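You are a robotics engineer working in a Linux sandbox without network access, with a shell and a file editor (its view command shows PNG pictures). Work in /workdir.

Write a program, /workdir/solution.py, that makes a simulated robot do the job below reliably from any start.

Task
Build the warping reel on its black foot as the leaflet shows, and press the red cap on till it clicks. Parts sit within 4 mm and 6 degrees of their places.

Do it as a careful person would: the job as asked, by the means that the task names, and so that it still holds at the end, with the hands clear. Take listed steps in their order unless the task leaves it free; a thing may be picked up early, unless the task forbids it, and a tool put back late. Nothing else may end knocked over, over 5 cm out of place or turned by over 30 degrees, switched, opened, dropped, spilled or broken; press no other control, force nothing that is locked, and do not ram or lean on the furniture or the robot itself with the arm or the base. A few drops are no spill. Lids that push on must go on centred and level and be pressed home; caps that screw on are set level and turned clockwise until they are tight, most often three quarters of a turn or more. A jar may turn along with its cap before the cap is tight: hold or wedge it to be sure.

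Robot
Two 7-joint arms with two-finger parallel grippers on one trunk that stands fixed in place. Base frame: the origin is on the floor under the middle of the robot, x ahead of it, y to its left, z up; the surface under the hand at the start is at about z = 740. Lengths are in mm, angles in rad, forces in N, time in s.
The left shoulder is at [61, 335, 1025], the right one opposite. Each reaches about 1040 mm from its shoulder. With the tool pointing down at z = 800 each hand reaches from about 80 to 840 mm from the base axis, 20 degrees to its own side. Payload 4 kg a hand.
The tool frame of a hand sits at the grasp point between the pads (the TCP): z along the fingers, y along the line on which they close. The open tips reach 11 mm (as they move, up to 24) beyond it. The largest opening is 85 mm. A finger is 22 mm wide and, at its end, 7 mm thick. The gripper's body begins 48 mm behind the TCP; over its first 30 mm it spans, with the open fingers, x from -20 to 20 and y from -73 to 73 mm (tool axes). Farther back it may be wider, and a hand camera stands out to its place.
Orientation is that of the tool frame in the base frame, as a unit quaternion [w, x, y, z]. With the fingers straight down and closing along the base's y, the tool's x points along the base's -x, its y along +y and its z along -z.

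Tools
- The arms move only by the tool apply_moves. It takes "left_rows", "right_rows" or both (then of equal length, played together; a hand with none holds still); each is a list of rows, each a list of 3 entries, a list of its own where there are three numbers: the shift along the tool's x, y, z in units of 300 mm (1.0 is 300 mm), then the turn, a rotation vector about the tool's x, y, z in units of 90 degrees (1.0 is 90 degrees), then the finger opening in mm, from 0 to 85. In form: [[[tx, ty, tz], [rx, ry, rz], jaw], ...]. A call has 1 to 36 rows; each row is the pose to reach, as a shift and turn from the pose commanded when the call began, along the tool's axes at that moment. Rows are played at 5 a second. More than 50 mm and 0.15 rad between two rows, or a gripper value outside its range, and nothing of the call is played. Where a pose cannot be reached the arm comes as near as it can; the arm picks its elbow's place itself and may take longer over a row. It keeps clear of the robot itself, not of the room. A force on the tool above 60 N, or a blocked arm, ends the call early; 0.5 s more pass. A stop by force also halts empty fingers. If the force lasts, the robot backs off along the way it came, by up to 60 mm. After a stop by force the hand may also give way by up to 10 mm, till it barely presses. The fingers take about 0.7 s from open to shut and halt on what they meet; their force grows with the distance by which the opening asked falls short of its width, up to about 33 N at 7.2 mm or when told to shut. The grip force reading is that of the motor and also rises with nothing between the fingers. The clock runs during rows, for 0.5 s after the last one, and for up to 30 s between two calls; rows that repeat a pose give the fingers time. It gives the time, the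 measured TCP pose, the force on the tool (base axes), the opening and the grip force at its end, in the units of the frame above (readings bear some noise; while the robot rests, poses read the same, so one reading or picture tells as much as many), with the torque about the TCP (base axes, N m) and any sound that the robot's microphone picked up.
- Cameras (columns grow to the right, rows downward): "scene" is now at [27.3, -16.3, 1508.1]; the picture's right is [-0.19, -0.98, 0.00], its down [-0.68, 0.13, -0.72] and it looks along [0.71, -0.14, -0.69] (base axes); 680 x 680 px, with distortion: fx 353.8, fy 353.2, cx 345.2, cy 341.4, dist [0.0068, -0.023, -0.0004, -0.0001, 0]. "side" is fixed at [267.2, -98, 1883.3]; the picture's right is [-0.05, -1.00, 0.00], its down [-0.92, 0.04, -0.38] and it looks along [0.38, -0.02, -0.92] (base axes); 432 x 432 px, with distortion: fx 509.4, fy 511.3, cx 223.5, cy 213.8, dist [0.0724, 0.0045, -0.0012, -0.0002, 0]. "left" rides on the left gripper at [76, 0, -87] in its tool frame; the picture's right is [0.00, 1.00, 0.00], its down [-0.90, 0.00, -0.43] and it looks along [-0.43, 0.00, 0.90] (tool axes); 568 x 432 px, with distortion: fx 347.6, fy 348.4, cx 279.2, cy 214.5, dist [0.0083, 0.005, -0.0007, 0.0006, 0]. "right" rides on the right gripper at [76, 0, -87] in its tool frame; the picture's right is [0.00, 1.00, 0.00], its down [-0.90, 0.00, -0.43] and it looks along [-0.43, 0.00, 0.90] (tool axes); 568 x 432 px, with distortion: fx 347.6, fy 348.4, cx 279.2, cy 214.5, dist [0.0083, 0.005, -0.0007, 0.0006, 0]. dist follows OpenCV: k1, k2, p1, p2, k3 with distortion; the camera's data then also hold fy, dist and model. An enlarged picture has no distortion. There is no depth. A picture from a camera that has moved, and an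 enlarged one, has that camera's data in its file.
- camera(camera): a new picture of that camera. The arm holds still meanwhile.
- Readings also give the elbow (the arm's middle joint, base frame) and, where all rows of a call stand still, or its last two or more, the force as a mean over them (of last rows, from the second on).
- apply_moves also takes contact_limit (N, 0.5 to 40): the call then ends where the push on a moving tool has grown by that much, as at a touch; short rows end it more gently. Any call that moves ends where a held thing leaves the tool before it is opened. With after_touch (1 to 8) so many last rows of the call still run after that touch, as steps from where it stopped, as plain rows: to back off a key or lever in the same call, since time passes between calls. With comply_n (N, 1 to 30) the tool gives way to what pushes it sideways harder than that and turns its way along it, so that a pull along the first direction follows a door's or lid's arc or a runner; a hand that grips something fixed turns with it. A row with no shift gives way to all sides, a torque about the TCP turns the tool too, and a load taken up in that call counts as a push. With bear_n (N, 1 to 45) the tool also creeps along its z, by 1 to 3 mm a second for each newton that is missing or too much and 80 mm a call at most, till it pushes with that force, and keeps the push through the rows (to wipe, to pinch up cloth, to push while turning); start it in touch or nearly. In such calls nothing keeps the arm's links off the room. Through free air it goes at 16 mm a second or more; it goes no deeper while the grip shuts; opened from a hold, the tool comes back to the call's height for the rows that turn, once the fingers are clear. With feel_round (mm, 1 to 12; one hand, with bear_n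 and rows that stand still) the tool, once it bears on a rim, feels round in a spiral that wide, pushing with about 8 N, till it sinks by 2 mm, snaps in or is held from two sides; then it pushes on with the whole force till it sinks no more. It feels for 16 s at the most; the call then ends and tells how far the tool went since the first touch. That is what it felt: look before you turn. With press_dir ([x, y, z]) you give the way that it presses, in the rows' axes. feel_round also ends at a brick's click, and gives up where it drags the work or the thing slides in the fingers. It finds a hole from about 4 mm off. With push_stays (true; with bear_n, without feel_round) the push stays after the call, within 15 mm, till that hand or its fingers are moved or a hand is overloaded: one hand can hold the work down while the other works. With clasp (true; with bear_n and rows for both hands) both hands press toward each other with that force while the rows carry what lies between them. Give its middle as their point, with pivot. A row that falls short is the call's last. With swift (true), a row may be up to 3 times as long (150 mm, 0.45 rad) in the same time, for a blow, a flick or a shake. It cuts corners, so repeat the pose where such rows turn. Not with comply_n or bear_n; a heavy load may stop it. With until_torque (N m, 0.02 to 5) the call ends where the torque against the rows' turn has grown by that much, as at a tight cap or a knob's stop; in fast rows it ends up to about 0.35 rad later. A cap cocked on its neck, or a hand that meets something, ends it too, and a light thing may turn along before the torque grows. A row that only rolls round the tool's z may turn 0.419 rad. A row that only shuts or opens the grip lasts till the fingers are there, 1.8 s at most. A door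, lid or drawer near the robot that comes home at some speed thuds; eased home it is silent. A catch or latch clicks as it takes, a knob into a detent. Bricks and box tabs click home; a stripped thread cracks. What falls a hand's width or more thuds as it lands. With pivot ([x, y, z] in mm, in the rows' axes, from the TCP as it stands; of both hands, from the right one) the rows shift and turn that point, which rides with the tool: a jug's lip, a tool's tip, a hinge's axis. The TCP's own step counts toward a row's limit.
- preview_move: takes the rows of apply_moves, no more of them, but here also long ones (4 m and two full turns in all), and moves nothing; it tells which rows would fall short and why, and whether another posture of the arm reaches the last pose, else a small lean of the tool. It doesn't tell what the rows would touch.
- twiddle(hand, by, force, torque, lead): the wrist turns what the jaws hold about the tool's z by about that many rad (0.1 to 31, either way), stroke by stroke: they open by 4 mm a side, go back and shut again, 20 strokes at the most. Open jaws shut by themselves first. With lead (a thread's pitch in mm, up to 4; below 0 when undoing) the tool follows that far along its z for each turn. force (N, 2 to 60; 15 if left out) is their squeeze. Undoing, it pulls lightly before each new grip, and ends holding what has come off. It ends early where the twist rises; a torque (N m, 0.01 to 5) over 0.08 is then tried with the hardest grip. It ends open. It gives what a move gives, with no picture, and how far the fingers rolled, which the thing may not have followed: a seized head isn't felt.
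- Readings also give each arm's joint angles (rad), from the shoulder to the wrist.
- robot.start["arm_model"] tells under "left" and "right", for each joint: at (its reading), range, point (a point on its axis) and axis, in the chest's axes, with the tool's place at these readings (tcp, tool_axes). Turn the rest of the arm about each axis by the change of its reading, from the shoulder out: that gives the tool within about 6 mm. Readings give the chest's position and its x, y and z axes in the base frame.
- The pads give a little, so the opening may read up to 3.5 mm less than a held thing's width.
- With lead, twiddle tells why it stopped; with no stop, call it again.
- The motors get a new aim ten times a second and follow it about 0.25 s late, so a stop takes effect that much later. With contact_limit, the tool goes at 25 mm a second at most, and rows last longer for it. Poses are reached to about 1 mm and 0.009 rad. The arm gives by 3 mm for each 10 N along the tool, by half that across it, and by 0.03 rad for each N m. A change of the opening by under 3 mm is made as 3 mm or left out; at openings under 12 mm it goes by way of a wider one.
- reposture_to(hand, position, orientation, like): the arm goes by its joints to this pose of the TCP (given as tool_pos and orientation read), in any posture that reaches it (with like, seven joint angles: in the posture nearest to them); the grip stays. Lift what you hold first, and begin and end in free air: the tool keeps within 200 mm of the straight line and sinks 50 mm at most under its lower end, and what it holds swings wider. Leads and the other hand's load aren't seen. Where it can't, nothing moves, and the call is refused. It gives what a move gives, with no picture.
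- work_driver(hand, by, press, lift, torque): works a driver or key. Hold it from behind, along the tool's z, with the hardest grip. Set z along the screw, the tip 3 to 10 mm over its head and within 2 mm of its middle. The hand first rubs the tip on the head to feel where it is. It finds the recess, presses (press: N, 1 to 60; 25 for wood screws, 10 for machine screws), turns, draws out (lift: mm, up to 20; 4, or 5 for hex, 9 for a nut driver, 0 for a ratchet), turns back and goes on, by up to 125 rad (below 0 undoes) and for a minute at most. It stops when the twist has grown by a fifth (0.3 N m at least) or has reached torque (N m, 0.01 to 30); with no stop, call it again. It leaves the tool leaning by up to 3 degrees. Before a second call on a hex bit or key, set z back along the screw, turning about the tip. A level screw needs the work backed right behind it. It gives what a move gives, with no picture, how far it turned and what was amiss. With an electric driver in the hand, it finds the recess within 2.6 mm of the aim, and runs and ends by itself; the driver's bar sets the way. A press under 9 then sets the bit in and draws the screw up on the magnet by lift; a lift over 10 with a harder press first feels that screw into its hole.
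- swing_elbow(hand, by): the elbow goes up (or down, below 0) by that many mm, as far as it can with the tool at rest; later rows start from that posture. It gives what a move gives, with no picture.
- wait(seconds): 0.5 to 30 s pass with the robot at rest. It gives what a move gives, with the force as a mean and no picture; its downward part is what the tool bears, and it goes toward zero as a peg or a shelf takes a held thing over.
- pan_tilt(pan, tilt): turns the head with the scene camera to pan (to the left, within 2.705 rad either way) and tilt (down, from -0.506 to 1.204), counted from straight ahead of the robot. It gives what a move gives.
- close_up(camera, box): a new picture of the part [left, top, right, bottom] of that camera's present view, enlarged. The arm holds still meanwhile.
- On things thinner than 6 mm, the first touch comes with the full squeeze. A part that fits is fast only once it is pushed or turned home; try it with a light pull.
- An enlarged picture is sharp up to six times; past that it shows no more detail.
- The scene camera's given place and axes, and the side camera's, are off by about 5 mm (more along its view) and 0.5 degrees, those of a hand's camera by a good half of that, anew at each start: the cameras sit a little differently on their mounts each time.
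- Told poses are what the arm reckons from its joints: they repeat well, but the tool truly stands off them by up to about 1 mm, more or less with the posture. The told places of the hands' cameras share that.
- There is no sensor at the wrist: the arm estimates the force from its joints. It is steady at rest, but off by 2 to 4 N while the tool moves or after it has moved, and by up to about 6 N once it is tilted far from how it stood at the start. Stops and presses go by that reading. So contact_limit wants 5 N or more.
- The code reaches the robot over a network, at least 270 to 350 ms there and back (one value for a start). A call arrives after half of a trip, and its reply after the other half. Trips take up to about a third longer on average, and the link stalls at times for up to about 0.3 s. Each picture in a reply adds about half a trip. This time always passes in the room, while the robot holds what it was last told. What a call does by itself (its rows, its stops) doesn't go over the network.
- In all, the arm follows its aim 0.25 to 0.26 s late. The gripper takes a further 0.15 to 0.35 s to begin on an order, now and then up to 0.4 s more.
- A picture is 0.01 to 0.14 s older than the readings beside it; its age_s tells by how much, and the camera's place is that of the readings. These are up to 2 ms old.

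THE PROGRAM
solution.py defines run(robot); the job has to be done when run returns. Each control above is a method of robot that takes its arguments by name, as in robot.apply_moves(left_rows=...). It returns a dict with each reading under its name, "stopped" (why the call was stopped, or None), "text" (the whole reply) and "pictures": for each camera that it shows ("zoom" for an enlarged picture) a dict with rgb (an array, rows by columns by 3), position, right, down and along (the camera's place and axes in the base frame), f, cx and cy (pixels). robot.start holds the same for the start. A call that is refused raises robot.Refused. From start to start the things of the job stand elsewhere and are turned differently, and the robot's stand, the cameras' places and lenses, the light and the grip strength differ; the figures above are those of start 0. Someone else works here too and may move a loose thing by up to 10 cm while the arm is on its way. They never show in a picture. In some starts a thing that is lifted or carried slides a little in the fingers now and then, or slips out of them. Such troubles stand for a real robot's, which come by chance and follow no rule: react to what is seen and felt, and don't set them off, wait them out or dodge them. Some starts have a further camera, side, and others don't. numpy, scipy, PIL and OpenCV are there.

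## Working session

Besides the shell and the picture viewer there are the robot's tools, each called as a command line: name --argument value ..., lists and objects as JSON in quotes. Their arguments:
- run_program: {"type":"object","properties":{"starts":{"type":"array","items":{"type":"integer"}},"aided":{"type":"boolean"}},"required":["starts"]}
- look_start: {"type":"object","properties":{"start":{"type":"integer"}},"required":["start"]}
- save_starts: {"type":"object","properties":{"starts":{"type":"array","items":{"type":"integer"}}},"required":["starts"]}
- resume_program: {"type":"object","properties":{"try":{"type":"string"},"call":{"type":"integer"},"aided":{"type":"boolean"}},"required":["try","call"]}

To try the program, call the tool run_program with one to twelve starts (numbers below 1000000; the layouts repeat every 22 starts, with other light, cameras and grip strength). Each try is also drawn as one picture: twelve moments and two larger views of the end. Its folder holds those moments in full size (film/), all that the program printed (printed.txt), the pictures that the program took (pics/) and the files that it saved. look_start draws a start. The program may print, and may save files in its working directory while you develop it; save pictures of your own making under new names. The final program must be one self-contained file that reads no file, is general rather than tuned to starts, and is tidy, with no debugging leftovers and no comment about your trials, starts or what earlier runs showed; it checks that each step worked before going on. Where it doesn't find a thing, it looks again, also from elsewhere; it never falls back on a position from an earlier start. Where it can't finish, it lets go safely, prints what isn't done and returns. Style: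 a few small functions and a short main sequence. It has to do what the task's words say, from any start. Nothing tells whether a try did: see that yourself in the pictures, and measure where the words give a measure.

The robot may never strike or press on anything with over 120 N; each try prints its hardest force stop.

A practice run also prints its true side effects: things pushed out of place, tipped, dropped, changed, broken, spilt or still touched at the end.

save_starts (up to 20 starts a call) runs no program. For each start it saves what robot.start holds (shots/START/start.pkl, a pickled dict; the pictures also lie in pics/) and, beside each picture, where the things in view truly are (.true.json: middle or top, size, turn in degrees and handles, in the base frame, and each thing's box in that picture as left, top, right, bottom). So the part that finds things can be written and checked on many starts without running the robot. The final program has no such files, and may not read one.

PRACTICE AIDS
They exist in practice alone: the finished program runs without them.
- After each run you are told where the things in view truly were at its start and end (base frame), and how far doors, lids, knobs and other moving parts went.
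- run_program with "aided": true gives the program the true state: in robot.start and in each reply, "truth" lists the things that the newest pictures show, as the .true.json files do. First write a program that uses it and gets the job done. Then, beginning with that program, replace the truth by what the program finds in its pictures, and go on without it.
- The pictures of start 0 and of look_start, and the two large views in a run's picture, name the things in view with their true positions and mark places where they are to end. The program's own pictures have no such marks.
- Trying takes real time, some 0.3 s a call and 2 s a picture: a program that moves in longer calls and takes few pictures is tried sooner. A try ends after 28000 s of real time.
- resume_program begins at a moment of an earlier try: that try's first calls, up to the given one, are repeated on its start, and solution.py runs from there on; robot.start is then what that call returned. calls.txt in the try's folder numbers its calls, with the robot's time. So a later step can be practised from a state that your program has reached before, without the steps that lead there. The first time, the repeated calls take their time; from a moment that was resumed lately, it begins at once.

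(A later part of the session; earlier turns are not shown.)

```bash
cd /workdir && cat dev/p1_geom.py dev/p2_vision.py
```

```text
"""Builds the warping reel: ring, lower cross, four staves, upper cross, cap.

Every part is found by its colour and measured by fitting its edges to pictures of a hand camera.
Just before it goes on, the held part and its seat are measured in the same picture.
Lengths are in mm, angles in degrees; a pose is a 4 x 4 matrix in the base frame.
"""
from contextlib import suppress
from functools import cached_property, lru_cache, partial
from itertools import accumulate, chain, islice, product

import cv2
import numpy as np
from numpy.linalg import inv, norm
from scipy.optimize import least_squares
from scipy.spatial import ConvexHull, KDTree
from scipy.spatial.transform import Rotation

TABLE_Z = 740.0
UP = np.array([0.0, 0.0, 1.0])


# ---------------------------------------------------------------- poses

def frame(at=(0, 0, 0), axes=np.eye(3)):
    pose = np.eye(4)
    pose[:3, :3], pose[:3, 3] = axes, at
    return pose


def shift(x=0.0, y=0.0, z=0.0):
    return frame((x, y, z))


def turn(x=0.0, y=0.0, z=0.0, about=(0, 0, 0)):
    """The turn by a rotation vector about a point."""
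    axes = Rotation.from_rotvec([x, y, z], degrees=True).as_matrix()
    return frame(about - axes @ about, axes)


def turn_of(pose):
    return Rotation.from_matrix(pose[:3, :3]).as_rotvec(degrees=True)


def carry(pose, points):
    return np.asarray(points, float) @ pose[:3, :3].T + pose[:3, 3]


def unit(vectors):
    return vectors / np.maximum(norm(vectors, axis=-1, keepdims=True), 1e-9)


def bearing(vector):
    return np.degrees(np.arctan2(vector[1], vector[0]))


def angle_between(a, b):
    return np.degrees(np.arccos(np.clip(unit(a) @ unit(b), -1, 1)))


def wrapped(angle, period=360.0):
    return (angle + period / 2) % period - period / 2


def between(start, end, share):
    """The pose that lies this share of the straight way from one pose to another."""
    axes = start[:3, :3] @ turn(*(share * turn_of(inv(start) @ end)))[:3, :3]
    return frame(start[:3, 3] + share * (end[:3, 3] - start[:3, 3]), axes)


def span(start, end):
    """How far apart two poses are, with each degree of turn counted as 3 mm."""
    way = inv(start) @ end
    return norm(way[:3, 3]) + 3 * norm(turn_of(way))


def heading_of(tool):
    """The side of the tool that the camera is on."""
    return bearing(tool[:3, 1]) + 90


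def aside(tool, swing, way, rise=0.0):
    """The tool's pose, raised and shifted on the level at an angle to its heading."""
    return frame(carry(turn(z=heading_of(tool) + swing), (way, 0, rise))) @ tool


def pointing(heading, tilt):
    """Tool axes with the fingers tilted from straight down toward a heading, and the camera on top."""
    return turn(z=heading) @ turn(y=-tilt) @ turn(x=180)


# ---------------------------------------------------------------- shapes

def line(start, end, spacing):
    """Points along a line, each followed by its direction."""
    start, end = np.asarray(start, float), np.asarray(end, float)
    count = max(int(round(norm(end - start) / spacing)), 1)
    points = start + np.outer((np.arange(count) + 0.5) / count, end - start)
    return np.hstack([points, np.tile(unit(end - start), (count, 1))])


def circle(radius, z, x=0.0, count=None):
    """Points round a level circle, each followed by its direction."""
    count = count or int(np.clip(8 * radius, 24, 96))
    angle = np.arange(count) * 2 * np.pi / count
    cos, sin, zero = np.cos(angle), np.sin(angle), np.zeros(count)
    return np.c_[x + radius * cos, radius * sin, zero + z, -sin, cos, zero]


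def box(xs, ys, zs):
    return np.array(list(product(xs, ys, zs)), float)


def ball(centre, radius):
    return centre + radius * np.vstack([np.eye(3), -np.eye(3)])


def prism_edges(outline, half_width, spacing):
    """The edges of an outline in x and z that is drawn out along y."""
    edges = [line((x, -half_width, z), (x, half_width, z), spacing / 1.5) for x, z in outline]
    for (x0, z0), (x1, z1), y in zip(outline * 2, (outline[1:] + outline[:1]) * 2,
                                     np.repeat([-half_width, half_width], len(outline))):
        edges.append(line((x0, y, z0), (x1, y, z1), spacing))
    return np.vstack(edges)


class Shape:
    """A solid made of convex pieces, each given by its corners, with the edges that show in a picture."""

    def __init__(self, pieces, edges=np.empty((0, 6)), name="", colour=""):
        self.pieces, self.sharp_edges, self.name, self.colour = pieces, edges, name, colour
        self.hulls = [ConvexHull(piece) for piece in pieces]
        self.planes = [np.unique(hull.equations.round(4), axis=0) for hull in self.hulls]
        self.corners = np.vstack(pieces)

    @cached_property
    def skin(self):
        """Points on the surface, close enough together to test for collisions."""
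        points = [self.corners]
        for hull in self.hulls:
            ends = {tuple(sorted((face[k], face[k - 1]))) for face in hull.simplices for k in range(3)}
            points += [line(hull.points[a], hull.points[b], 8)[:, :3] for a, b in ends]
        points = np.vstack(points)
        cells = np.unique(np.floor(points / 5), axis=0, return_index=True)[1]
        return np.vstack([self.corners, points[cells]])

    def edges(self, eye):
        return self.sharp_edges

    def gap(self, points):
        """How far each point is outside the solid, or somewhat less."""
        return np.min([(points @ planes[:, :3].T + planes[:, 3]).max(1) for planes in self.planes], axis=0)

    def hides(self, points, eye, swell):
        """Which points lie behind the solid, swollen by a margin, as seen from the eye."""
        hidden = np.zeros(len(points), bool)
        for planes in self.planes:
            outside = points @ planes[:, :3].T + planes[:, 3] - swell
            slope = (eye - points) @ planes[:, :3].T
            crossing = -outside / np.where(np.abs(slope) < 1e-9, 1e-9, slope)
            enter = np.where(slope < 0, crossing, 0).max(1)
            leave = np.where(slope >= 0, crossing, 0.85).min(1)
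            hidden |= np.maximum(enter, 0) < np.minimum(leave, 0.85)
        return hidden


class Turned(Shape):
    """A solid of revolution about z, given as convex sections, each a list of (radius, z)."""

    def __init__(self, sections, bores=(), name="", colour=""):
        self.sections = sections
        pieces = [np.vstack([circle(r, z, count=20)[:, :3] for r, z in section]) for section in sections]
        rims = sorted({rim for section in sections for rim in section} | set(bores))
        super().__init__(pieces, np.vstack([circle(r, z) for r, z in rims]), name, colour)

    def edges(self, eye):
        """The rims, and the outlines of the walls as seen from the eye."""
        edges = [self.sharp_edges]
        for section in self.sections:
            for (r0, z0), (r1, z1) in zip(section, section[1:]):
                cos = (r0 + (r1 - r0) * (eye[2] - z0) / (z1 - z0)) / max(norm(eye[:2]), 1e-6)
                for side in (-1, 1) if abs(cos) < 1 else ():
                    angle = np.arctan2(eye[1], eye[0]) + side * np.arccos(cos)
                    x, y = np.cos(angle), np.sin(angle)
                    spacing = 2.5 if z1 - z0 > 30 else 1.0
                    edges.append(line((r0 * x, r0 * y, z0), (r1 * x, r1 * y, z1), spacing))
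        return np.vstack(edges)


class Thing:
    """A shape at a pose; `sure` tells that the pose was measured from close by, and `score` how well it showed."""

    def __init__(self, shape, pose):
        self.shape, self.pose, self.sure, self.score = shape, pose, False, 1.0

    @property
    def at(self):
        return self.pose[:3, 3]

    def gap(self, points):
        """The least distance of these points from the thing, up to 30 mm."""
        local = carry(inv(self.pose), points)
        corners = self.shape.corners
        near = local[((local > corners.min(0) - 30) & (local < corners.max(0) + 30)).all(1)]
        return min(self.shape.gap(near).min(), 30.0) if len(near) else 30.0

    def clearance(self, others):
        skin = carry(self.pose, self.shape.skin)
        gaps = [other.gap(skin) for other in others]
        gaps += [self.gap(carry(other.pose, other.shape.skin)) for other, gap in zip(others, gaps) if gap < 30]
        return min(gaps, default=30.0)

    def corners(self):
        return carry(self.pose, self.shape.corners)

    def lowest(self):
        return self.corners()[:, 2].min()

    def surroundings(self, margin):
        return np.vstack([self.corners() + step for step in ball(0, margin)])

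    def hides(self, points, eye, swell):
        back = inv(self.pose)
        return self.shape.hides(carry(back, points), carry(back, eye), swell)


# ---------------------------------------------------------------- the parts of the kit and the hand

HOLE_X, NOTCH_X = 116.0, 13.7
BOSS_TOP, AXLE_TOP = 26.0, 202.0
LOWER_CROSS, UPPER_CROSS, CAP_LEVEL = BOSS_TOP + 17, BOSS_TOP + 155, AXLE_TOP - 1

FOOT = Turned([[(76, 0), (78, 13), (31, 19)], [(31, 19), (27, BOSS_TOP)],
               [(5, BOSS_TOP), (5, 190.5), (4, 191.5)], [(3, 191.5), (3, 200), (2, AXLE_TOP)]],
              name="foot", colour="grey")
FOOT_RIM = circle(78, 13)[:, :3]
RING = Turned([[(26.9, -4), (26.9, 4)]], [(5.3, -4), (5.3, 4)], "bearing ring", "white")
STAVE = Turned([[(2.5, -76), (5, -71), (5, -60)], [(9, -60), (9, 60)], [(5, 60), (5, 71), (2.5, 76)]],
               name="stave", colour="tan")
CAP = Turned([[(11, -9), (11, 4.6), (6.8, 9)]], [(3.3, -9)], "cap", "red")
ARM = Shape([box((-130, -NOTCH_X), (-13, 13), (-9, 9)), box((NOTCH_X, 130), (-13, 13), (-9, 9)),
             box((-20, 20), (-13, 13), (-9, 0))],
            np.vstack([prism_edges([(-130, -9), (130, -9), (130, 9), (NOTCH_X, 9), (NOTCH_X, 0), (-NOTCH_X, 0),
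                                    (-NOTCH_X, 9), (-130, 9)], 13, 3)]
                      + [circle(5.6, z, x) for x, top in ((-HOLE_X, 9), (0, 0), (HOLE_X, 9)) for z in (-9, top)]),
            "cross arm", "orange")
ARM_MIDDLE = Shape(ARM.pieces, ARM.sharp_edges[np.abs(ARM.sharp_edges[:, 0]) < 15])
ARM_END = Shape([box((-40, 14), (-13, 13), (-9, 9))],
                ARM.sharp_edges[ARM.sharp_edges[:, 0] > HOLE_X - 25] - (HOLE_X, 0, 0, 0, 0, 0))
CAP_ENDS = Shape(CAP.pieces, np.vstack([circle(6.8, 9), circle(3.3, -9, count=54)]))
DETAILS = {ARM: ARM_MIDDLE, STAVE: Turned(STAVE.sections[::2]), CAP: CAP_ENDS}
AXLE_TIP = Turned([[(5, 188), *FOOT.sections[2][1:]], FOOT.sections[3]])
RACK = Shape([box((-105, 105), (-80, 80), (0, 6)), box((-15, 93), (-55, 55), (6, 24))],
             np.vstack([prism_edges([(-105, 0), (105, 0), (105, 6), (-105, 6)], 80, 5),
                        prism_edges([(-15, 6), (93, 6), (93, 24), (-15, 24)], 55, 5)]), "rack", "tan")
RACK_HOLES = [(x, y, 84.0) for x in (10, 68) for y in (-30, 30)]
LEAFLET = Shape([np.vstack([box((0, 193), (-210, 210), (0,)), box((94, 99), (-210, 210), (265,))])],
                prism_edges([(0, 0), (96, 265)], 210, 8))

CAMERA_MOUNT = shift(76, 0, -87) @ turn(y=-25.5) @ turn(z=90)
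UPPER_ARM, FOREARM, WRIST_BEHIND = 420.8, 314.3, 309.5


def tip_reach(opening):
    """How far the finger tips, which move on an arc, reach beyond the TCP."""
    return 23.0 + 57.15 * (np.sqrt(1 - (opening / 114.3 - 0.103) ** 2) - 0.995)


@lru_cache
def finger_tips(opening):
    tip, half = tip_reach(opening), opening / 2
    return Shape([box((-11, 11), (half, half + 7.5), (tip - 38, tip)) * (1, side, 1) for side in (-1, 1)])


@lru_cache
def hand_body(opening):
    """The hand without its finger tips: links, body, cameras and wrist."""
    tip, half = tip_reach(opening), opening / 2
    link = np.vstack([box((-14, 14), (half + 1, half + 10), (tip - 35,)),
                      box((-14, 14), (half + 1, half + 32), (tip - 48, tip - 57)),
                      box((-20, 20), (5, 62 + opening / 9), (-64, -92))])
    barrel = [np.vstack([circle(r, z, count=10)[:, :3] for z in zs])
              for r, zs in ((42, (-90, -150)), (46, (-150, -260)), (62, (-260, -365)))]
    return Shape([link, link * (1, -1, 1), box((-20, 20), (-25, 25), (-90, -48)), *barrel,
                  carry(CAMERA_MOUNT, box((-20, 20), (-14, 14), (-27, 0))), box((30, 78), (-8, 8), (-130, -100)),
                  box((30, 86), (-48, 48), (-170, -135)), box((-55, -30), (-18, 18), (-120, -76))])


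def hand_at(pose, opening):
    return [Thing(finger_tips(round(opening)), pose), Thing(hand_body(round(opening)), pose)]


# ---------------------------------------------------------------- pictures

HUES = {"green": (-0.17, 0.19), "grey": (0.03, 0.03), "tan": (0.19, 0.33), "orange": (0.45, 0.58),
        "red": (0.80, 0.12)}


class View:
    """A picture without distortion, with its camera's pose and the hand that shows in it."""

    def __init__(self, picture, correction=np.eye(4), hand=()):
        self.f, self.centre, self.hand = picture["f"], np.array([picture["cx"], picture["cy"]]) - 0.5, list(hand)
        self.rgb = np.ascontiguousarray(picture["rgb"]).astype(np.float32)
        if "dist" in picture:
            lens = np.array([[self.f, 0, self.centre[0]], [0, picture["fy"], self.centre[1]], [0, 0, 1]])
            ideal = lens.copy()
            ideal[1, 1] = self.f
            maps = cv2.initUndistortRectifyMap(lens, np.array(picture["dist"]), None, ideal,
                                               self.rgb.shape[1::-1], cv2.CV_32FC1)
            self.rgb = cv2.remap(self.rgb, *maps, cv2.INTER_LINEAR, borderMode=cv2.BORDER_REPLICATE)
        axes = Rotation.from_matrix(np.c_[picture["right"], picture["down"], picture["along"]]).as_matrix()
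        self.pose = frame(picture["position"], axes) @ correction
        self.eye, self.slopes = self.pose[:3, 3], {}
        self.table = np.ones(self.rgb.shape[:2], np.float32)

    def keep_to(self, corners):
        """Marks the pixels that show the table, given its corners."""
        grid = np.dstack(np.meshgrid(*(np.arange(size) for size in self.table.shape[::-1])))
        places, planes = self.on_level(grid[::4, ::4], TABLE_Z)[..., :2], ConvexHull(corners[:, :2]).equations
        inside = (places @ planes[:, :2].T + planes[:, 2]).max(2) < 0
        self.table = cv2.resize(inside.astype(np.float32), self.table.shape[::-1], interpolation=cv2.INTER_NEAREST)
        return self

    def pixels(self, points):
        local = (points - self.eye) @ self.pose[:3, :3]
        return self.f * local[..., :2] / np.maximum(local[..., 2:], 1e-3) + self.centre

    def rays(self, pixels):
        flat = (np.asarray(pixels, float) - self.centre) / self.f
        return unit(np.concatenate([flat, np.ones_like(flat[..., :1])], -1) @ self.pose[:3, :3].T)

    def on_level(self, pixels, z):
        rays = self.rays(pixels)
        return self.eye + rays * (z - self.eye[2]) / np.minimum(rays[..., 2:], -1e-3)

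    def shows(self, points, things=()):
        """Which points are in the picture, and hidden neither by these things nor by the hand."""
        pixels = self.pixels(points)
        shown = ((pixels > 4) & (pixels < np.array(self.rgb.shape[1::-1]) - 5)).all(1)
        for thing, swell in [(thing, -0.15) for thing in things] + [(thing, 0.8) for thing in self.hand]:
            shown[shown] = ~thing.hides(points[shown], self.eye, swell)
        return shown

    @staticmethod
    def sample(image, pixels):
        grid = pixels.astype(np.float32).reshape(len(pixels), -1, 2)
        return cv2.remap(image, grid, None, cv2.INTER_LINEAR).reshape(pixels.shape[:-1] + image.shape[2:])

    def contrast(self, pixels, normals, blur):
        """How sharply the colour changes along each normal, for the brightness there."""
        if blur not in self.slopes:
            soft = cv2.GaussianBlur(self.rgb, (0, 0), blur)
            dx, dy = (cv2.Sobel(soft, -1, *order, scale=blur / 8) for order in ((1, 0), (0, 1)))
            light = cv2.GaussianBlur(soft.mean(2), (0, 0), 3 * blur)[..., None] + 40
            self.slopes[blur] = np.dstack([(dx * dx).sum(2), (dx * dy).sum(2), (dy * dy).sum(2)]) / light ** 2
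        xx, xy, yy = np.moveaxis(self.sample(self.slopes[blur], pixels), -1, 0)
        x, y = normals[..., 0], normals[..., 1]
        across = np.sqrt(np.maximum(xx * x * x + 2 * xy * x * y + yy * y * y, 0))
        along = np.sqrt(np.maximum(xx * y * y - 2 * xy * x * y + yy * x * x, 0))
        return np.maximum(across - along, 0)

    @cached_property
    def colours(self):
        """A mask for each colour of the kit, with the table's green as the measure of the light."""
        logs = np.log(cv2.GaussianBlur(self.rgb, (0, 0), 1.0) + 4)
        hue, light = -np.diff(logs, axis=2), logs.mean(2)
        nearest = np.argmin([norm(hue - value, axis=2) for value in HUES.values()], axis=0)
        table = (nearest == 0) & (light > 3.8)
        table_light = np.log(110)
        if table.mean() > 0.03:
            hue, table_light = hue - 0.6 * (np.median(hue[table], 0) - HUES["green"]), np.median(light[table])
            nearest = np.argmin([norm(hue - value, axis=2) for value in HUES.values()], axis=0)
        masks = {name: nearest == k for k, name in enumerate(HUES)}
        wood, burnt_out = masks["tan"] | masks["orange"], logs[..., 0] > np.log(252)
        reddish = (hue[..., 0] > 0.285) | (burnt_out & (hue[..., 1] > 0.285))
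        masks["tan"], masks["orange"], masks["wood"] = wood & ~reddish, wood & reddish, wood | burnt_out
        masks["white"] = (norm(hue - (0.03, 0.04), axis=2) < 0.16) & (light > min(table_light + 0.35, 5.3))
        masks["grey"] &= ~masks["white"]
        return {name: mask.astype(np.float32) for name, mask in masks.items()}


# ---------------------------------------------------------------- fitting shapes to pictures

def visible_edges(things, view, others):
    """The points and directions of the things' edges that this view should show."""
    edges = []
    for thing in things:
        own = thing.shape.edges(carry(inv(thing.pose), view.eye))
        edges.append(np.hstack([carry(thing.pose, own[:, :3]), own[:, 3:] @ thing.pose[:3, :3].T]))
    edges = np.vstack(edges)
    edges = edges[view.shows(edges[:, :3], [*things, *others])]
    return edges[:, :3], edges[:, 3:]


def project_edges(view, points, directions):
    pixels = view.pixels(points)
    along = unit(view.pixels(points + 0.2 * directions) - pixels)
    return pixels, along[..., ::-1] * (1, -1)


def edge_scores(things, views, others, moves, blur=1.0):
    """For each move of the things, the share of their edges that the views bear out."""
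    moves, total, count = np.array(moves), 0.0, 0
    for view in views:
        points, directions = visible_edges(things, view, others)
        if len(points):
            thin = slice(None, None, 1 + len(points) * len(moves) // 300000)
            axes = moves[:, :3, :3].transpose(0, 2, 1)
            pixels, normals = project_edges(view, points[thin] @ axes + moves[:, None, :3, 3], directions[thin] @ axes)
            contrast = view.contrast(pixels, normals, blur)
            total += (contrast / (contrast + 0.02)).mean(1) * len(points)
            count += len(points)
    return np.zeros(len(moves)) + total / max(count, 40)


def edge_score(things, views, others=()):
    return edge_scores(things, views, others, [np.eye(4)])[0]


def likeness(things, views, others=()):
    """Like the edge score, with as much weight on the details that tell how a part lies as on all of it."""
    details = [Thing(DETAILS[thing.shape], thing.pose) for thing in things if thing.shape in DETAILS]
    score = edge_score(things, views, others)
    return (score + edge_score(details, views, [*things, *others])) / 2 if details else score


def move_all(things, move):
    for thing in things:
        thing.pose = move @ thing.pose


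def blur_for(step, point, views):
    """The blur, in pixels, with which a search in steps of this length misses no edge near a point."""
    scale = max(view.f / norm(point - view.eye) for view in views)
    return float(2 ** np.round(np.log2(max(step * scale * 0.6, 1))))


def search(things, views, others, reach, spin=0):
    """Shifts the things on the level by up to `reach`, and turns them, to where their edges show best."""
    step = max(reach / 10, min(1.5 * norm(things[0].at - view.eye) / view.f for view in views))
    offsets = np.arange(-round(reach / step), round(reach / step) + 1) * step
    turns = {angle: turn(z=angle, about=things[0].at) for angle in np.arange(-spin, spin + 0.1, 1 if reach else 0.5)}
    steps = np.array(list(product(offsets, offsets, turns)))
    moves = [shift(x, y) @ turns[angle] for x, y, angle in steps]
    scores = edge_scores(things, views, others, moves, blur_for(step, things[0].at, views))
    move_all(things, moves[np.argmax(scores - 0.0004 * norm(steps, axis=1))])


def sway(stave, views, others):
    """Leans a standing stave about its lower peg to where its edges show best."""
    leans = sorted(product(np.arange(-14, 14.1, 0.7), repeat=2), key=norm)[:1200]
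    moves = [turn(*lean, about=stave.at - 63 * UP) for lean in leans]
    scores = edge_scores([stave], views, others, moves, blur_for(1.7, stave.at, views))
    move_all([stave], moves[np.argmax(scores)])


def slide(thing, views, others, reach):
    """Shifts a long thing along its length to where its edges show best."""
    along = thing.pose[:3, np.argmax(thing.shape.corners.max(0))]
    moves = [frame(along * way) for way in sorted(range(-reach, reach + 1), key=abs)]
    move_all([thing], moves[np.argmax(edge_scores([thing], views, others, moves))])


def edge_offsets(view, pixels, normals, window):
    """The way along each normal to the nearest clear edge, and how clear it is."""
    steps = np.arange(-2 * window - 1, 2 * window + 1.1, 0.5)
    contrast = view.contrast(pixels[:, None] + steps[:, None] * normals[:, None], normals[:, None], 1.0)
    before, middle, after = contrast[:, :-4], contrast[:, 2:-2], contrast[:, 4:]
    peak = (middle >= contrast[:, 1:-3]) & (middle > contrast[:, 3:-1])
    clear = peak * middle ** 2 / (middle ** 2 + 0.02 ** 2)
    rows, best = np.arange(len(pixels)), np.argmax(clear * np.exp(-0.5 * (steps[2:-2] / window) ** 2), axis=1)
    before, middle, after = before[rows, best], middle[rows, best], after[rows, best]
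    fine = np.clip(0.5 * (after - before) / np.maximum(2 * middle - before - after, 1e-6), -0.5, 0.5)
    return steps[2:-2][best] + fine, clear[rows, best]


def uncontested(pixels, normals, offsets):
    """Which edge points have found an edge that no other edge of the shape lies clearly nearer to."""
    found = pixels + offsets[:, None] * normals
    near = KDTree(pixels).query(found, 6)[1]
    rivals = np.abs(((found[:, None] - pixels[near]) * normals[near]).sum(2))
    alike = np.abs((normals[near] * normals[:, None]).sum(2)) > 0.9
    return ~(alike & (rivals < np.abs(offsets)[:, None] - 1)).any(1)


def fit(things, views, others, slack, axes=np.eye(3)):
    """Moves the things as one till their edges lie on those in the views; gives the share borne out.

    `slack` tells how far their pose may be off: along the three axes, and about them.
    """
    both, moved = np.kron(np.eye(2), axes), np.zeros(6)
    stiffness = both @ np.diag(np.maximum(slack, 1e-3) ** -2) @ both.T
    for window in (5, 4, 3, 2, 1.5, 1.5):
        pivot, rows, offsets, weights = things[0].at.copy(), [], [], []
        for view in views:
            points, directions = visible_edges(things, view, others)
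            if len(points) < 6:
                continue
            pixels, normals = project_edges(view, points, directions)
            offset, clear = edge_offsets(view, pixels, normals, window)
            slope = np.stack([((view.pixels(points + 0.1 * axis) - pixels) * normals).sum(1) * 10
                              for axis in np.eye(3)], axis=1)
            rows.append(np.hstack([slope, np.radians(np.cross(points - pivot, slope))]))
            offsets.append(offset)
            weights.append(clear * uncontested(pixels, normals, offset) * min(1.0, 100 / len(points)))
        if not rows:
            return 0.0
        rows, offsets, weights, step = np.vstack(rows), np.hstack(offsets), np.hstack(weights), np.zeros(6)
        for spread in (window, window * 0.7, window * 0.5, window * 0.5):
            weighted = rows.T * weights / (1 + ((offsets - rows @ step) / spread) ** 2) ** 2
            step = np.linalg.solve(weighted @ rows + stiffness, weighted @ offsets - stiffness @ moved)
        move_all(things, shift(*step[:3]) @ turn(*step[3:], about=pivot))
        moved += step
    return edge_score(things, views, others)


def refit(thing, views, others, reach, slack, least):
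    """Looks for a thing close to its pose, and moves it there if the views bear it out well enough."""
    seen = Thing(thing.shape, thing.pose)
    search([seen], views, others, reach)
    fit([seen], views, others, slack)
    found = likeness([seen], views, others) > least
    if found:
        thing.pose = seen.pose
    return found


def lenient_likeness(things, views, others):
    """The likeness in greatly enlarged views, each of which may be off by a millimetre in its own way."""
    scores = []
    for view in views:
        copies = [Thing(thing.shape, thing.pose) for thing in things]
        search(copies, [view], others, 1)
        scores.append(likeness(copies, [view], others))
    return np.mean(scores)


def best_of(guesses, views, others, slack, reach, judge=likeness, axes=np.eye(3)):
    """Fits each guess, and gives the one that the views bear out best, with its score."""
    for guess in guesses:
        search([guess], views, others, reach)
        fit([guess], views, others, slack, axes)
    scores = [judge([guess], views, others) for guess in guesses]
    return guesses[np.argmax(scores)], max(scores)


def colour_share(thing, views, others):
    """The share of the thing's place in the views that has its colour."""
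    core = np.vstack([line(piece.mean(0), corner, 3)[:-1, :3] for piece in thing.shape.pieces for corner in piece])
    core, found, colour = carry(thing.pose, core), [], "wood" if thing.shape in (ARM, STAVE) else thing.shape.colour
    for view in views:
        shown = core[view.shows(core, others)]
        if len(shown):
            found += list(view.sample(view.colours[colour], view.pixels(shown)))
    return np.mean(found) if len(found) > 10 else 0.0
```

```bash
cd /workdir && cat dev/p3_find.py
```

```text
# ---------------------------------------------------------------- finding things in pictures

LEAST_SCORE = {RING: 0.52, ARM: 0.63, STAVE: 0.52, CAP: 0.52}


def flat_map(view, mask, z, centre, half, cell):
    """A mask laid out on a level plane round a centre (rows along x), and the place of each cell."""
    xs, ys = (np.arange(-h, h + 1, cell) + c for h, c in zip(half, centre))
    places = np.dstack([*np.meshgrid(xs, ys, indexing="ij"), np.full((len(xs), len(ys)), z)])
    return view.sample(mask, view.pixels(places)), places


def blobs(mask):
    """The mask's patches as arrays of (column, row), the largest first."""
    _, labels, stats, _ = cv2.connectedComponentsWithStats((mask > 0.5).astype(np.uint8))
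    order = 1 + np.argsort(-stats[1:, cv2.CC_STAT_AREA])
    return [np.argwhere(labels == k)[:, ::-1] for k in order[:25] if stats[k, cv2.CC_STAT_AREA] > 12]


def unexplained(view, colour, known):
    """The table's pixels of a colour, but for those of known things of that colour and of the leaflet."""
    mask = view.colours[colour] * view.table
    cover = np.zeros(mask.shape, np.uint8)
    for thing in known:
        for piece in thing.shape.pieces if thing.shape.colour in (colour, "") else ():
            outline = cv2.convexHull(np.clip(view.pixels(carry(thing.pose, piece)), -9000, 9000).astype(np.int32))
            cv2.fillConvexPoly(cover, outline, 1)
    return mask * (cv2.dilate(cover, np.ones((5, 5), np.uint8)) == 0)


def places_of(view, mask, z):
    """Where the mask's pixels lie on a level, as far as that is within the robot's range."""
    places = view.on_level(np.argwhere(mask > 0.5)[:, ::-1], z)
    return places[(np.abs(places[:, :2] - (650, 0)) < (420, 800)).all(1)]


def table_outline(view):
    """The corners of the green table top."""
    green, places = flat_map(view, view.colours["green"], TABLE_Z, (650, 0), (450, 900), 4)
    patches = blobs(cv2.erode(green, np.ones((3, 3), np.uint8)))
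    cells = np.vstack([patch for patch in patches if len(patch) > len(patches[0]) / 20])
    corners = cv2.convexHull(places[cells[:, 1], cells[:, 0], :2].astype(np.float32))[:, 0]
    return np.c_[corners, np.full(len(corners), TABLE_Z)]


def dark_discs(view, centre, half):
    """Places round a centre where the foot may stand: round, largely dark patches with green round them."""
    dark, places = flat_map(view, view.colours["grey"], TABLE_Z + 13, centre, np.add(half, 100), 3)
    green = flat_map(view, view.colours["green"], TABLE_Z + 13, centre, np.add(half, 100), 3)[0]
    radius = np.hypot(*np.mgrid[-34:35, -34:35]) * 3.0
    inside, around = (ring / ring.sum() for ring in (radius < 76, (radius > 82) & (radius < 96)))
    match = (cv2.filter2D(1 - green, -1, inside) ** 3 * cv2.filter2D(green, -1, around)
             * np.sqrt(np.abs(cv2.filter2D(dark, -1, inside))) * (np.abs(places[..., :2] - centre) < half).all(2))
    return [pose[:3, 3] - 13 * UP for pose in peaks(places.reshape(-1, 3), np.zeros(1), [match.ravel()], 50, 30, 0.2)]


def foot_places(view, foot):
    """Where the foot stood, and then the places nearby that it may have been moved to."""
    return [foot.at.copy(), *dark_discs(view, foot.at[:2], (130, 130))[:4]]


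def find_foot(view):
    guesses = [Thing(FOOT, frame(place)) for place in dark_discs(view, (650, 0), (330, 550))]
    foot, score = best_of(guesses, [view], [], (5, 5, 0, 0, 0, 0), 12) if guesses else (None, 0)
    return foot if score > 0.42 else None


def find_leaflet(view, foot):
    """The leaflet, from the long pale strip that its lower edge makes on the table behind the foot."""
    pale = np.maximum(view.colours["white"], unexplained(view, "grey", [foot])) * view.table
    strips = best_bars([view], [cv2.morphologyEx(pale, cv2.MORPH_CLOSE, np.ones((5, 5)))], [], TABLE_Z, 420, 30, 0.35)
    guesses = [Thing(LEAFLET, frame(strip[:3, 3]) @ turn(z=wrapped(bearing(strip[:3, 1]), 180)) @ shift(-15))
               for strip in strips]
    guesses = [guess for guess in guesses if carry(inv(guess.pose), foot.at)[0] < -60][:4]
    return best_of(guesses, [view], [foot], (5, 5, 0, 0, 0, 3), 20)[0] if guesses else None


def best_bars(views, masks, known, z, length, width, least):
    """Where bars of this size lie on a level, as far as the views' masks tell: their poses, the clearest first."""
    cell = max(2.0, length / 130, width / 40)
    covered = np.vstack([places_of(view, mask, z) for view, mask in zip(views, masks)])
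    if len(covered) < 70:
        return []
    centre, half = (covered.min(0) + covered.max(0))[:2] / 2, np.ptp(covered, axis=0)[:2] / 2 + 60
    votes, voters = 0.004, 0.01
    for view, mask in zip(views, masks):
        flat, places = flat_map(view, mask, z, centre, half, cell)
        seen = view.shows(places.reshape(-1, 3), known).reshape(flat.shape)
        votes, voters = votes + flat * seen, voters + seen
    level = (votes / voters).astype(np.float32)
    count = int((np.hypot(length, width) / 2 + 16) / cell)
    x, y = np.mgrid[-count:count + 1, -count:count + 1] * cell
    yaws, matches = np.arange(-90, 90, 2.5), []
    for yaw in np.radians(yaws):
        along, across = np.abs(x * np.cos(yaw) + y * np.sin(yaw)), np.abs(y * np.cos(yaw) - x * np.sin(yaw))
        bar = (along < length / 2) & (across < width / 2)
        rim = (along < length / 2 + 14) & (across < width / 2 + 12) & ~bar
        kernel = (bar / bar.sum() - 0.5 * rim / rim.sum()).astype(np.float32)
        matches.append(cv2.filter2D(level, -1, kernel, borderType=cv2.BORDER_CONSTANT))
    return peaks(places.reshape(-1, 3), yaws, np.reshape(matches, (len(yaws), -1)), length, width, least)


def peaks(places, yaws, matches, length, width, least):
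    """The poses of the best matches, given for each yaw and place, that don't overlap one another."""
    yaw_at, match, poses = yaws[np.argmax(matches, 0)], np.max(matches, 0), []
    while match.max() > least and len(poses) < 8:
        poses.append(frame(places[match.argmax()]) @ turn(z=yaw_at[match.argmax()]))
        match[(np.abs(carry(inv(poses[-1]), places))[:, :2] < (length * 0.6, width)).all(1)] = 0
    return poses


def fit_lying(shape, bar, attitudes, views, others):
    """An arm or stave along a bar that was seen on a level; either end may rest on something higher."""
    half, eye = shape.corners.max(), np.mean([view.eye for view in views], axis=0)
    slack = (4, 4, 4, 2, 2, 3) if len(views) > 1 else (4, 4, 0, 0, 0, 3)
    best, most = None, 0.0
    for rises in [(0, 0), (15, 0), (0, 15), (15, 15), (32, 0), (0, 32), (55, 0), (0, 55), (40, 40)]:
        ends = carry(bar, [(-half, 0, 0), (half, 0, 0)])
        ends += (eye - ends) * np.array(rises)[:, None] / (eye[2] - ends[:, 2:])
        along = unit(ends[1] - ends[0])
        level = frame(ends.mean(0)) @ turn(z=bearing(along)) @ turn(y=-np.degrees(np.arcsin(along[2])))
        guesses = [Thing(shape, level @ attitude) for attitude in attitudes]
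        for guess in guesses:
            search([guess], views, others, 8, 3)
            slide(guess, views, others, 100)
        thing, score = best_of(guesses, views, others, slack, 2)
        best, most = (thing, score) if score > most else (best, most)
        if most > 0.7 or len(views) == 1:
            break
    least = LEAST_SCORE[shape] - 0.1 * (len(views) == 1)
    return best if most > least and colour_share(best, views, others) > 0.5 else None


def spot_arms(views, known, earlier):
    """The arms, looked for along orange bars and where they were seen earlier."""
    masks = [unexplained(view, "orange", known) for view in views]
    bars = [bar @ shift(z=-6) for bar in best_bars(views, masks, known, TABLE_Z + 21, 260, 28, 0.45)]
    bars += [shift(*arm.at[:2], TABLE_Z + 15) @ turn(z=bearing(arm.pose[:3, 0])) for arm in earlier
             if all(Thing(ARM, bar).gap([arm.at]) > 4 for bar in bars)]
    attitudes, arms = [shift(z=2 * (roll % 180 > 0)) @ turn(x=roll) for roll in (0, 180, 90, 270)], []
    for k, bar in enumerate(bars):
        others = known + arms + [Thing(ARM, later @ shift(z=-2)) for later in bars[k + 1:]]
        arm = fit_lying(ARM, bar, attitudes, views, others)
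        arms += [arm] if arm and all(other.gap([arm.at]) > 4 for other in arms) else []
    return arms


def spot_lying_staves(views, known, earlier):
    """Staves are as pale as the boards that they may lie on, so they are looked for by their outlines."""
    view, staves = views[0], []
    wood = unexplained(view, "tan", [thing for thing in known if thing.shape is not RACK])
    places = places_of(view, cv2.morphologyEx(wood, cv2.MORPH_OPEN, np.ones((3, 3))), TABLE_Z + 12)
    places = np.unique(np.round(places / 4), axis=0) * 4
    if len(places) < 20:
        return []
    middle, yaws = view.on_level(np.array(wood.shape[::-1]) / 2, TABLE_Z + 12), np.arange(0, 180, 5)
    moves, blur = [frame(place - middle) for place in places], blur_for(3, middle, [view])
    matches = [edge_scores([Thing(STAVE, frame(middle) @ turn(z=yaw) @ turn(y=90))], [view], [], moves, blur)
               for yaw in yaws]
    bars = [shift(*stave.at[:2], TABLE_Z + 12) @ turn(z=bearing(stave.pose[:3, 2])) for stave in earlier
            if abs(stave.pose[2, 2]) < 0.7]
    for bar in bars + peaks(places, yaws, matches, 120, 14, 0.3):
        staves.append(fit_lying(STAVE, bar, [turn(y=90)], views, known))
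    staves = [stave for stave in staves if stave and stave.clearance(known) > -4]
    staves.sort(key=lambda stave: -likeness([stave], views, known))
    return [stave for k, stave in enumerate(staves) if all(other.gap([stave.at]) > 4 for other in staves[:k])]


def round_places(views, shape, known, area):
    """The places of patches of the shape's colour that are about as large as it is, in all the views."""
    def rays(view):
        for patch in blobs(unexplained(view, shape.colour, known)):
            distance = norm(view.on_level(patch.mean(0), TABLE_Z + 11) - view.eye)
            if 0.2 < len(patch) * (distance / view.f) ** 2 / area < 2.2:
                yield view.rays(patch.mean(0))

    places = []
    for bundle in product(*(list(islice(rays(view), 4)) for view in views)):
        across = [np.eye(3) - np.outer(ray, ray) for ray in bundle]
        level = 1e-4 * np.outer(UP, UP)
        place = np.linalg.solve(sum(across) + level, sum(plane @ view.eye for plane, view in zip(across, views))
                                + level @ UP * (TABLE_Z + 11))
        if -15 < place[2] - TABLE_Z < 220 and norm(across[0] @ (place - views[0].eye)) < 8:
            places.append(place)
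    return places


def spot_ring(views, known, earlier):
    """The ring; in bright light its patch may merge with a board in one of the views."""
    slack = (4, 4, 5, 10, 10, 0) if len(views) > 1 else (4, 4, 0, 0, 0, 0)
    places = round_places(views, RING, known, 2300) + [ring.at for ring in earlier]
    places += [place for view in views if len(views) > 1 for place in round_places([view], RING, known, 2300)]
    if not places:
        return []
    ring, score = best_of([Thing(RING, frame(place)) for place in places], views, known, slack, 14)
    if len(views) > 1:
        leans = [(0, 0)] + list(product((10, 25), range(0, 360, 90)))
        ring, score = best_of(leaning(RING, ring.at, leans), views, known, slack, 2)
    return [ring] if score > 0.45 and colour_share(ring, views, known) > 0.45 else []


def spot_cap(views, known, earlier):
    """The cap; it may lie any way up, so the likeliest headings are tried for each of many tilts."""
    def nudge(cap):
        scores = edge_scores([cap], views, known, moves, blur_for(1.2, cap.at, views))
        move_all([cap], moves[np.argmax(scores)])
        return scores.max()

    places = round_places(views, CAP, known, 420)
    if len(views) == 1 or not places + earlier:
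        return [Thing(CAP, frame(place)) for place in places[:1]]
    place, slack, guesses = places[0] if places else earlier[0].at, (2, 2, 2, 20, 20, 20), []
    moves = [frame(step) for step in product(range(-4, 5, 2), repeat=3)]
    for tilt, step in ((0, 360), (18, 45), (35, 30), (55, 30), (88, 10), (145, 30), (162, 45), (180, 360)):
        leans = product([tilt], range(0, 360, step))
        guesses += sorted(leaning(CAP, place, leans), key=nudge)[-1 - 60 // step:]
    cap = best_of(guesses, views, known, slack, 1, lenient_likeness)[0]
    cap, score = best_of([cap, turned_over(cap)], views, known, slack, 1, lenient_likeness)
    return [cap] if score > LEAST_SCORE[CAP] and colour_share(cap, views, known) > 0.4 else []


def turned_over(cap):
    """The cap the other way up, with its straight wall in the same place, so that it looks much the same."""
    return Thing(CAP, cap.pose @ shift(z=-4.4) @ turn(x=180))


def leaning(shape, place, leans):
    return [Thing(shape, frame(place) @ turn(z=heading) @ turn(y=tilt)) for tilt, heading in leans]


def spot_on_seat(shape, seat, views, known):
    """The part that sits on this seat. An arm may instead rest higher on the axle, or have sunk to the lower cross."""
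    def doubles(arm):
        return any(other.shape is ARM and abs(arm.at[2] - other.at[2]) < 12
                   and abs(arm.pose[:3, 0] @ other.pose[:3, 0]) > 0.5 for other in known)

    levels = {seat[2, 3], seat[2, 3] + 17, TABLE_Z + LOWER_CROSS + 18} if shape is ARM else [seat[2, 3]]
    guesses = [Thing(shape, shift(z=level - seat[2, 3]) @ seat) for level in levels]
    if shape is STAVE:
        guesses.append(Thing(shape, seat))
        sway(guesses[-1], views, known)
    for guess in guesses if shape is ARM else ():
        search([guess], views, known, 0, 90)
    part, score = best_of(guesses, views, known, (2, 2, 4, 2, 2, 3 * (shape is ARM)), 4,
                          lambda parts, *seen: 0 if shape is ARM and doubles(parts[0]) else likeness(parts, *seen))
    return [part] if score > LEAST_SCORE[shape] and colour_share(part, views, known) > 0.4 else []


def is_covered(stave, things):
    return any(thing.shape is ARM and thing.gap([stave.at + 69 * UP]) < 0 for thing in things)


def hole_light(stave, view):
    """How light the hole in the arm over a stave is, next to the arm: dark if it is empty, pale if the peg is in."""
    top, places = flat_map(view, view.rgb[..., 2], stave.at[2] + 77, stave.at[:2], (12, 12), 1)
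    widened = cv2.dilate(top, cv2.getStructuringElement(cv2.MORPH_ELLIPSE, (9, 9)))
    radius = norm(places[..., :2] - stave.at[:2], axis=2)
    return widened[radius < 8.5].min() / max(np.median(top[radius < 11]), 1)


def is_upright(stave, views, others, least):
    """Whether a stave's peg shows in the arm over it, or else its outline does, and hardly any better if leaning."""
    if is_covered(stave, others):
        return min(hole_light(stave, view) for view in views) > 0.55
    upright, askew = (Thing(STAVE, frame(stave.at)) for _ in range(2))
    search([upright], views, others, 2)
    sway(askew, views, others)
    rival = fit([askew], views, others, (1, 1, 0.5, 2, 2, 0)) * (angle_between(askew.pose[:3, 2], UP) > 3)
    return fit([upright], views, others, (1, 1, 0.5, 0.5, 0.5, 0)) > max(least, rival - 0.08)


def rack_score(racks, views, others):
    """Like the edge score, with something added for staves that stand in the rack's holes."""
    staves = [Thing(STAVE, racks[0].pose @ shift(*hole)) for hole in RACK_HOLES]
    return edge_score(racks, views, others) + edge_scores(staves, views, [*racks, *others], [np.eye(4)], 2.0)[0] / 3


def find_rack(view, known):
    """The stave rack: a pale wooden plate with a block on it."""
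    wood = cv2.morphologyEx(unexplained(view, "tan", known), cv2.MORPH_OPEN, np.ones((3, 3)))
    plates = best_bars([view], [wood], known, TABLE_Z + 6, 210, 160, 0.45)[:3]
    guesses = [Thing(RACK, plate @ shift(z=-6) @ turn(z=yaw)) for plate in plates for yaw in (0, 90, 180, 270)]
    if not guesses:
        return None
    for guess in guesses:
        search([guess], [view], known, 20, 12)
    rack, score = best_of(guesses, [view], known, (4, 4, 0, 0, 0, 3), 4, rack_score)
    return rack if score > 0.55 else None


def staves_in(rack, views, known):
    """The staves that stand in the rack."""
    staves = [Thing(STAVE, rack.pose @ shift(*hole)) for hole in RACK_HOLES]
    for stave in sorted(staves, key=lambda stave: norm(stave.at - views[0].eye)):
        others = known + [other for other in staves if other is not stave]
        if not refit(stave, views, others, 0, (1, 1, 1, 1, 1, 0), 0.45) or colour_share(stave, views, others) < 0.6:
            staves.remove(stave)
    return staves
```

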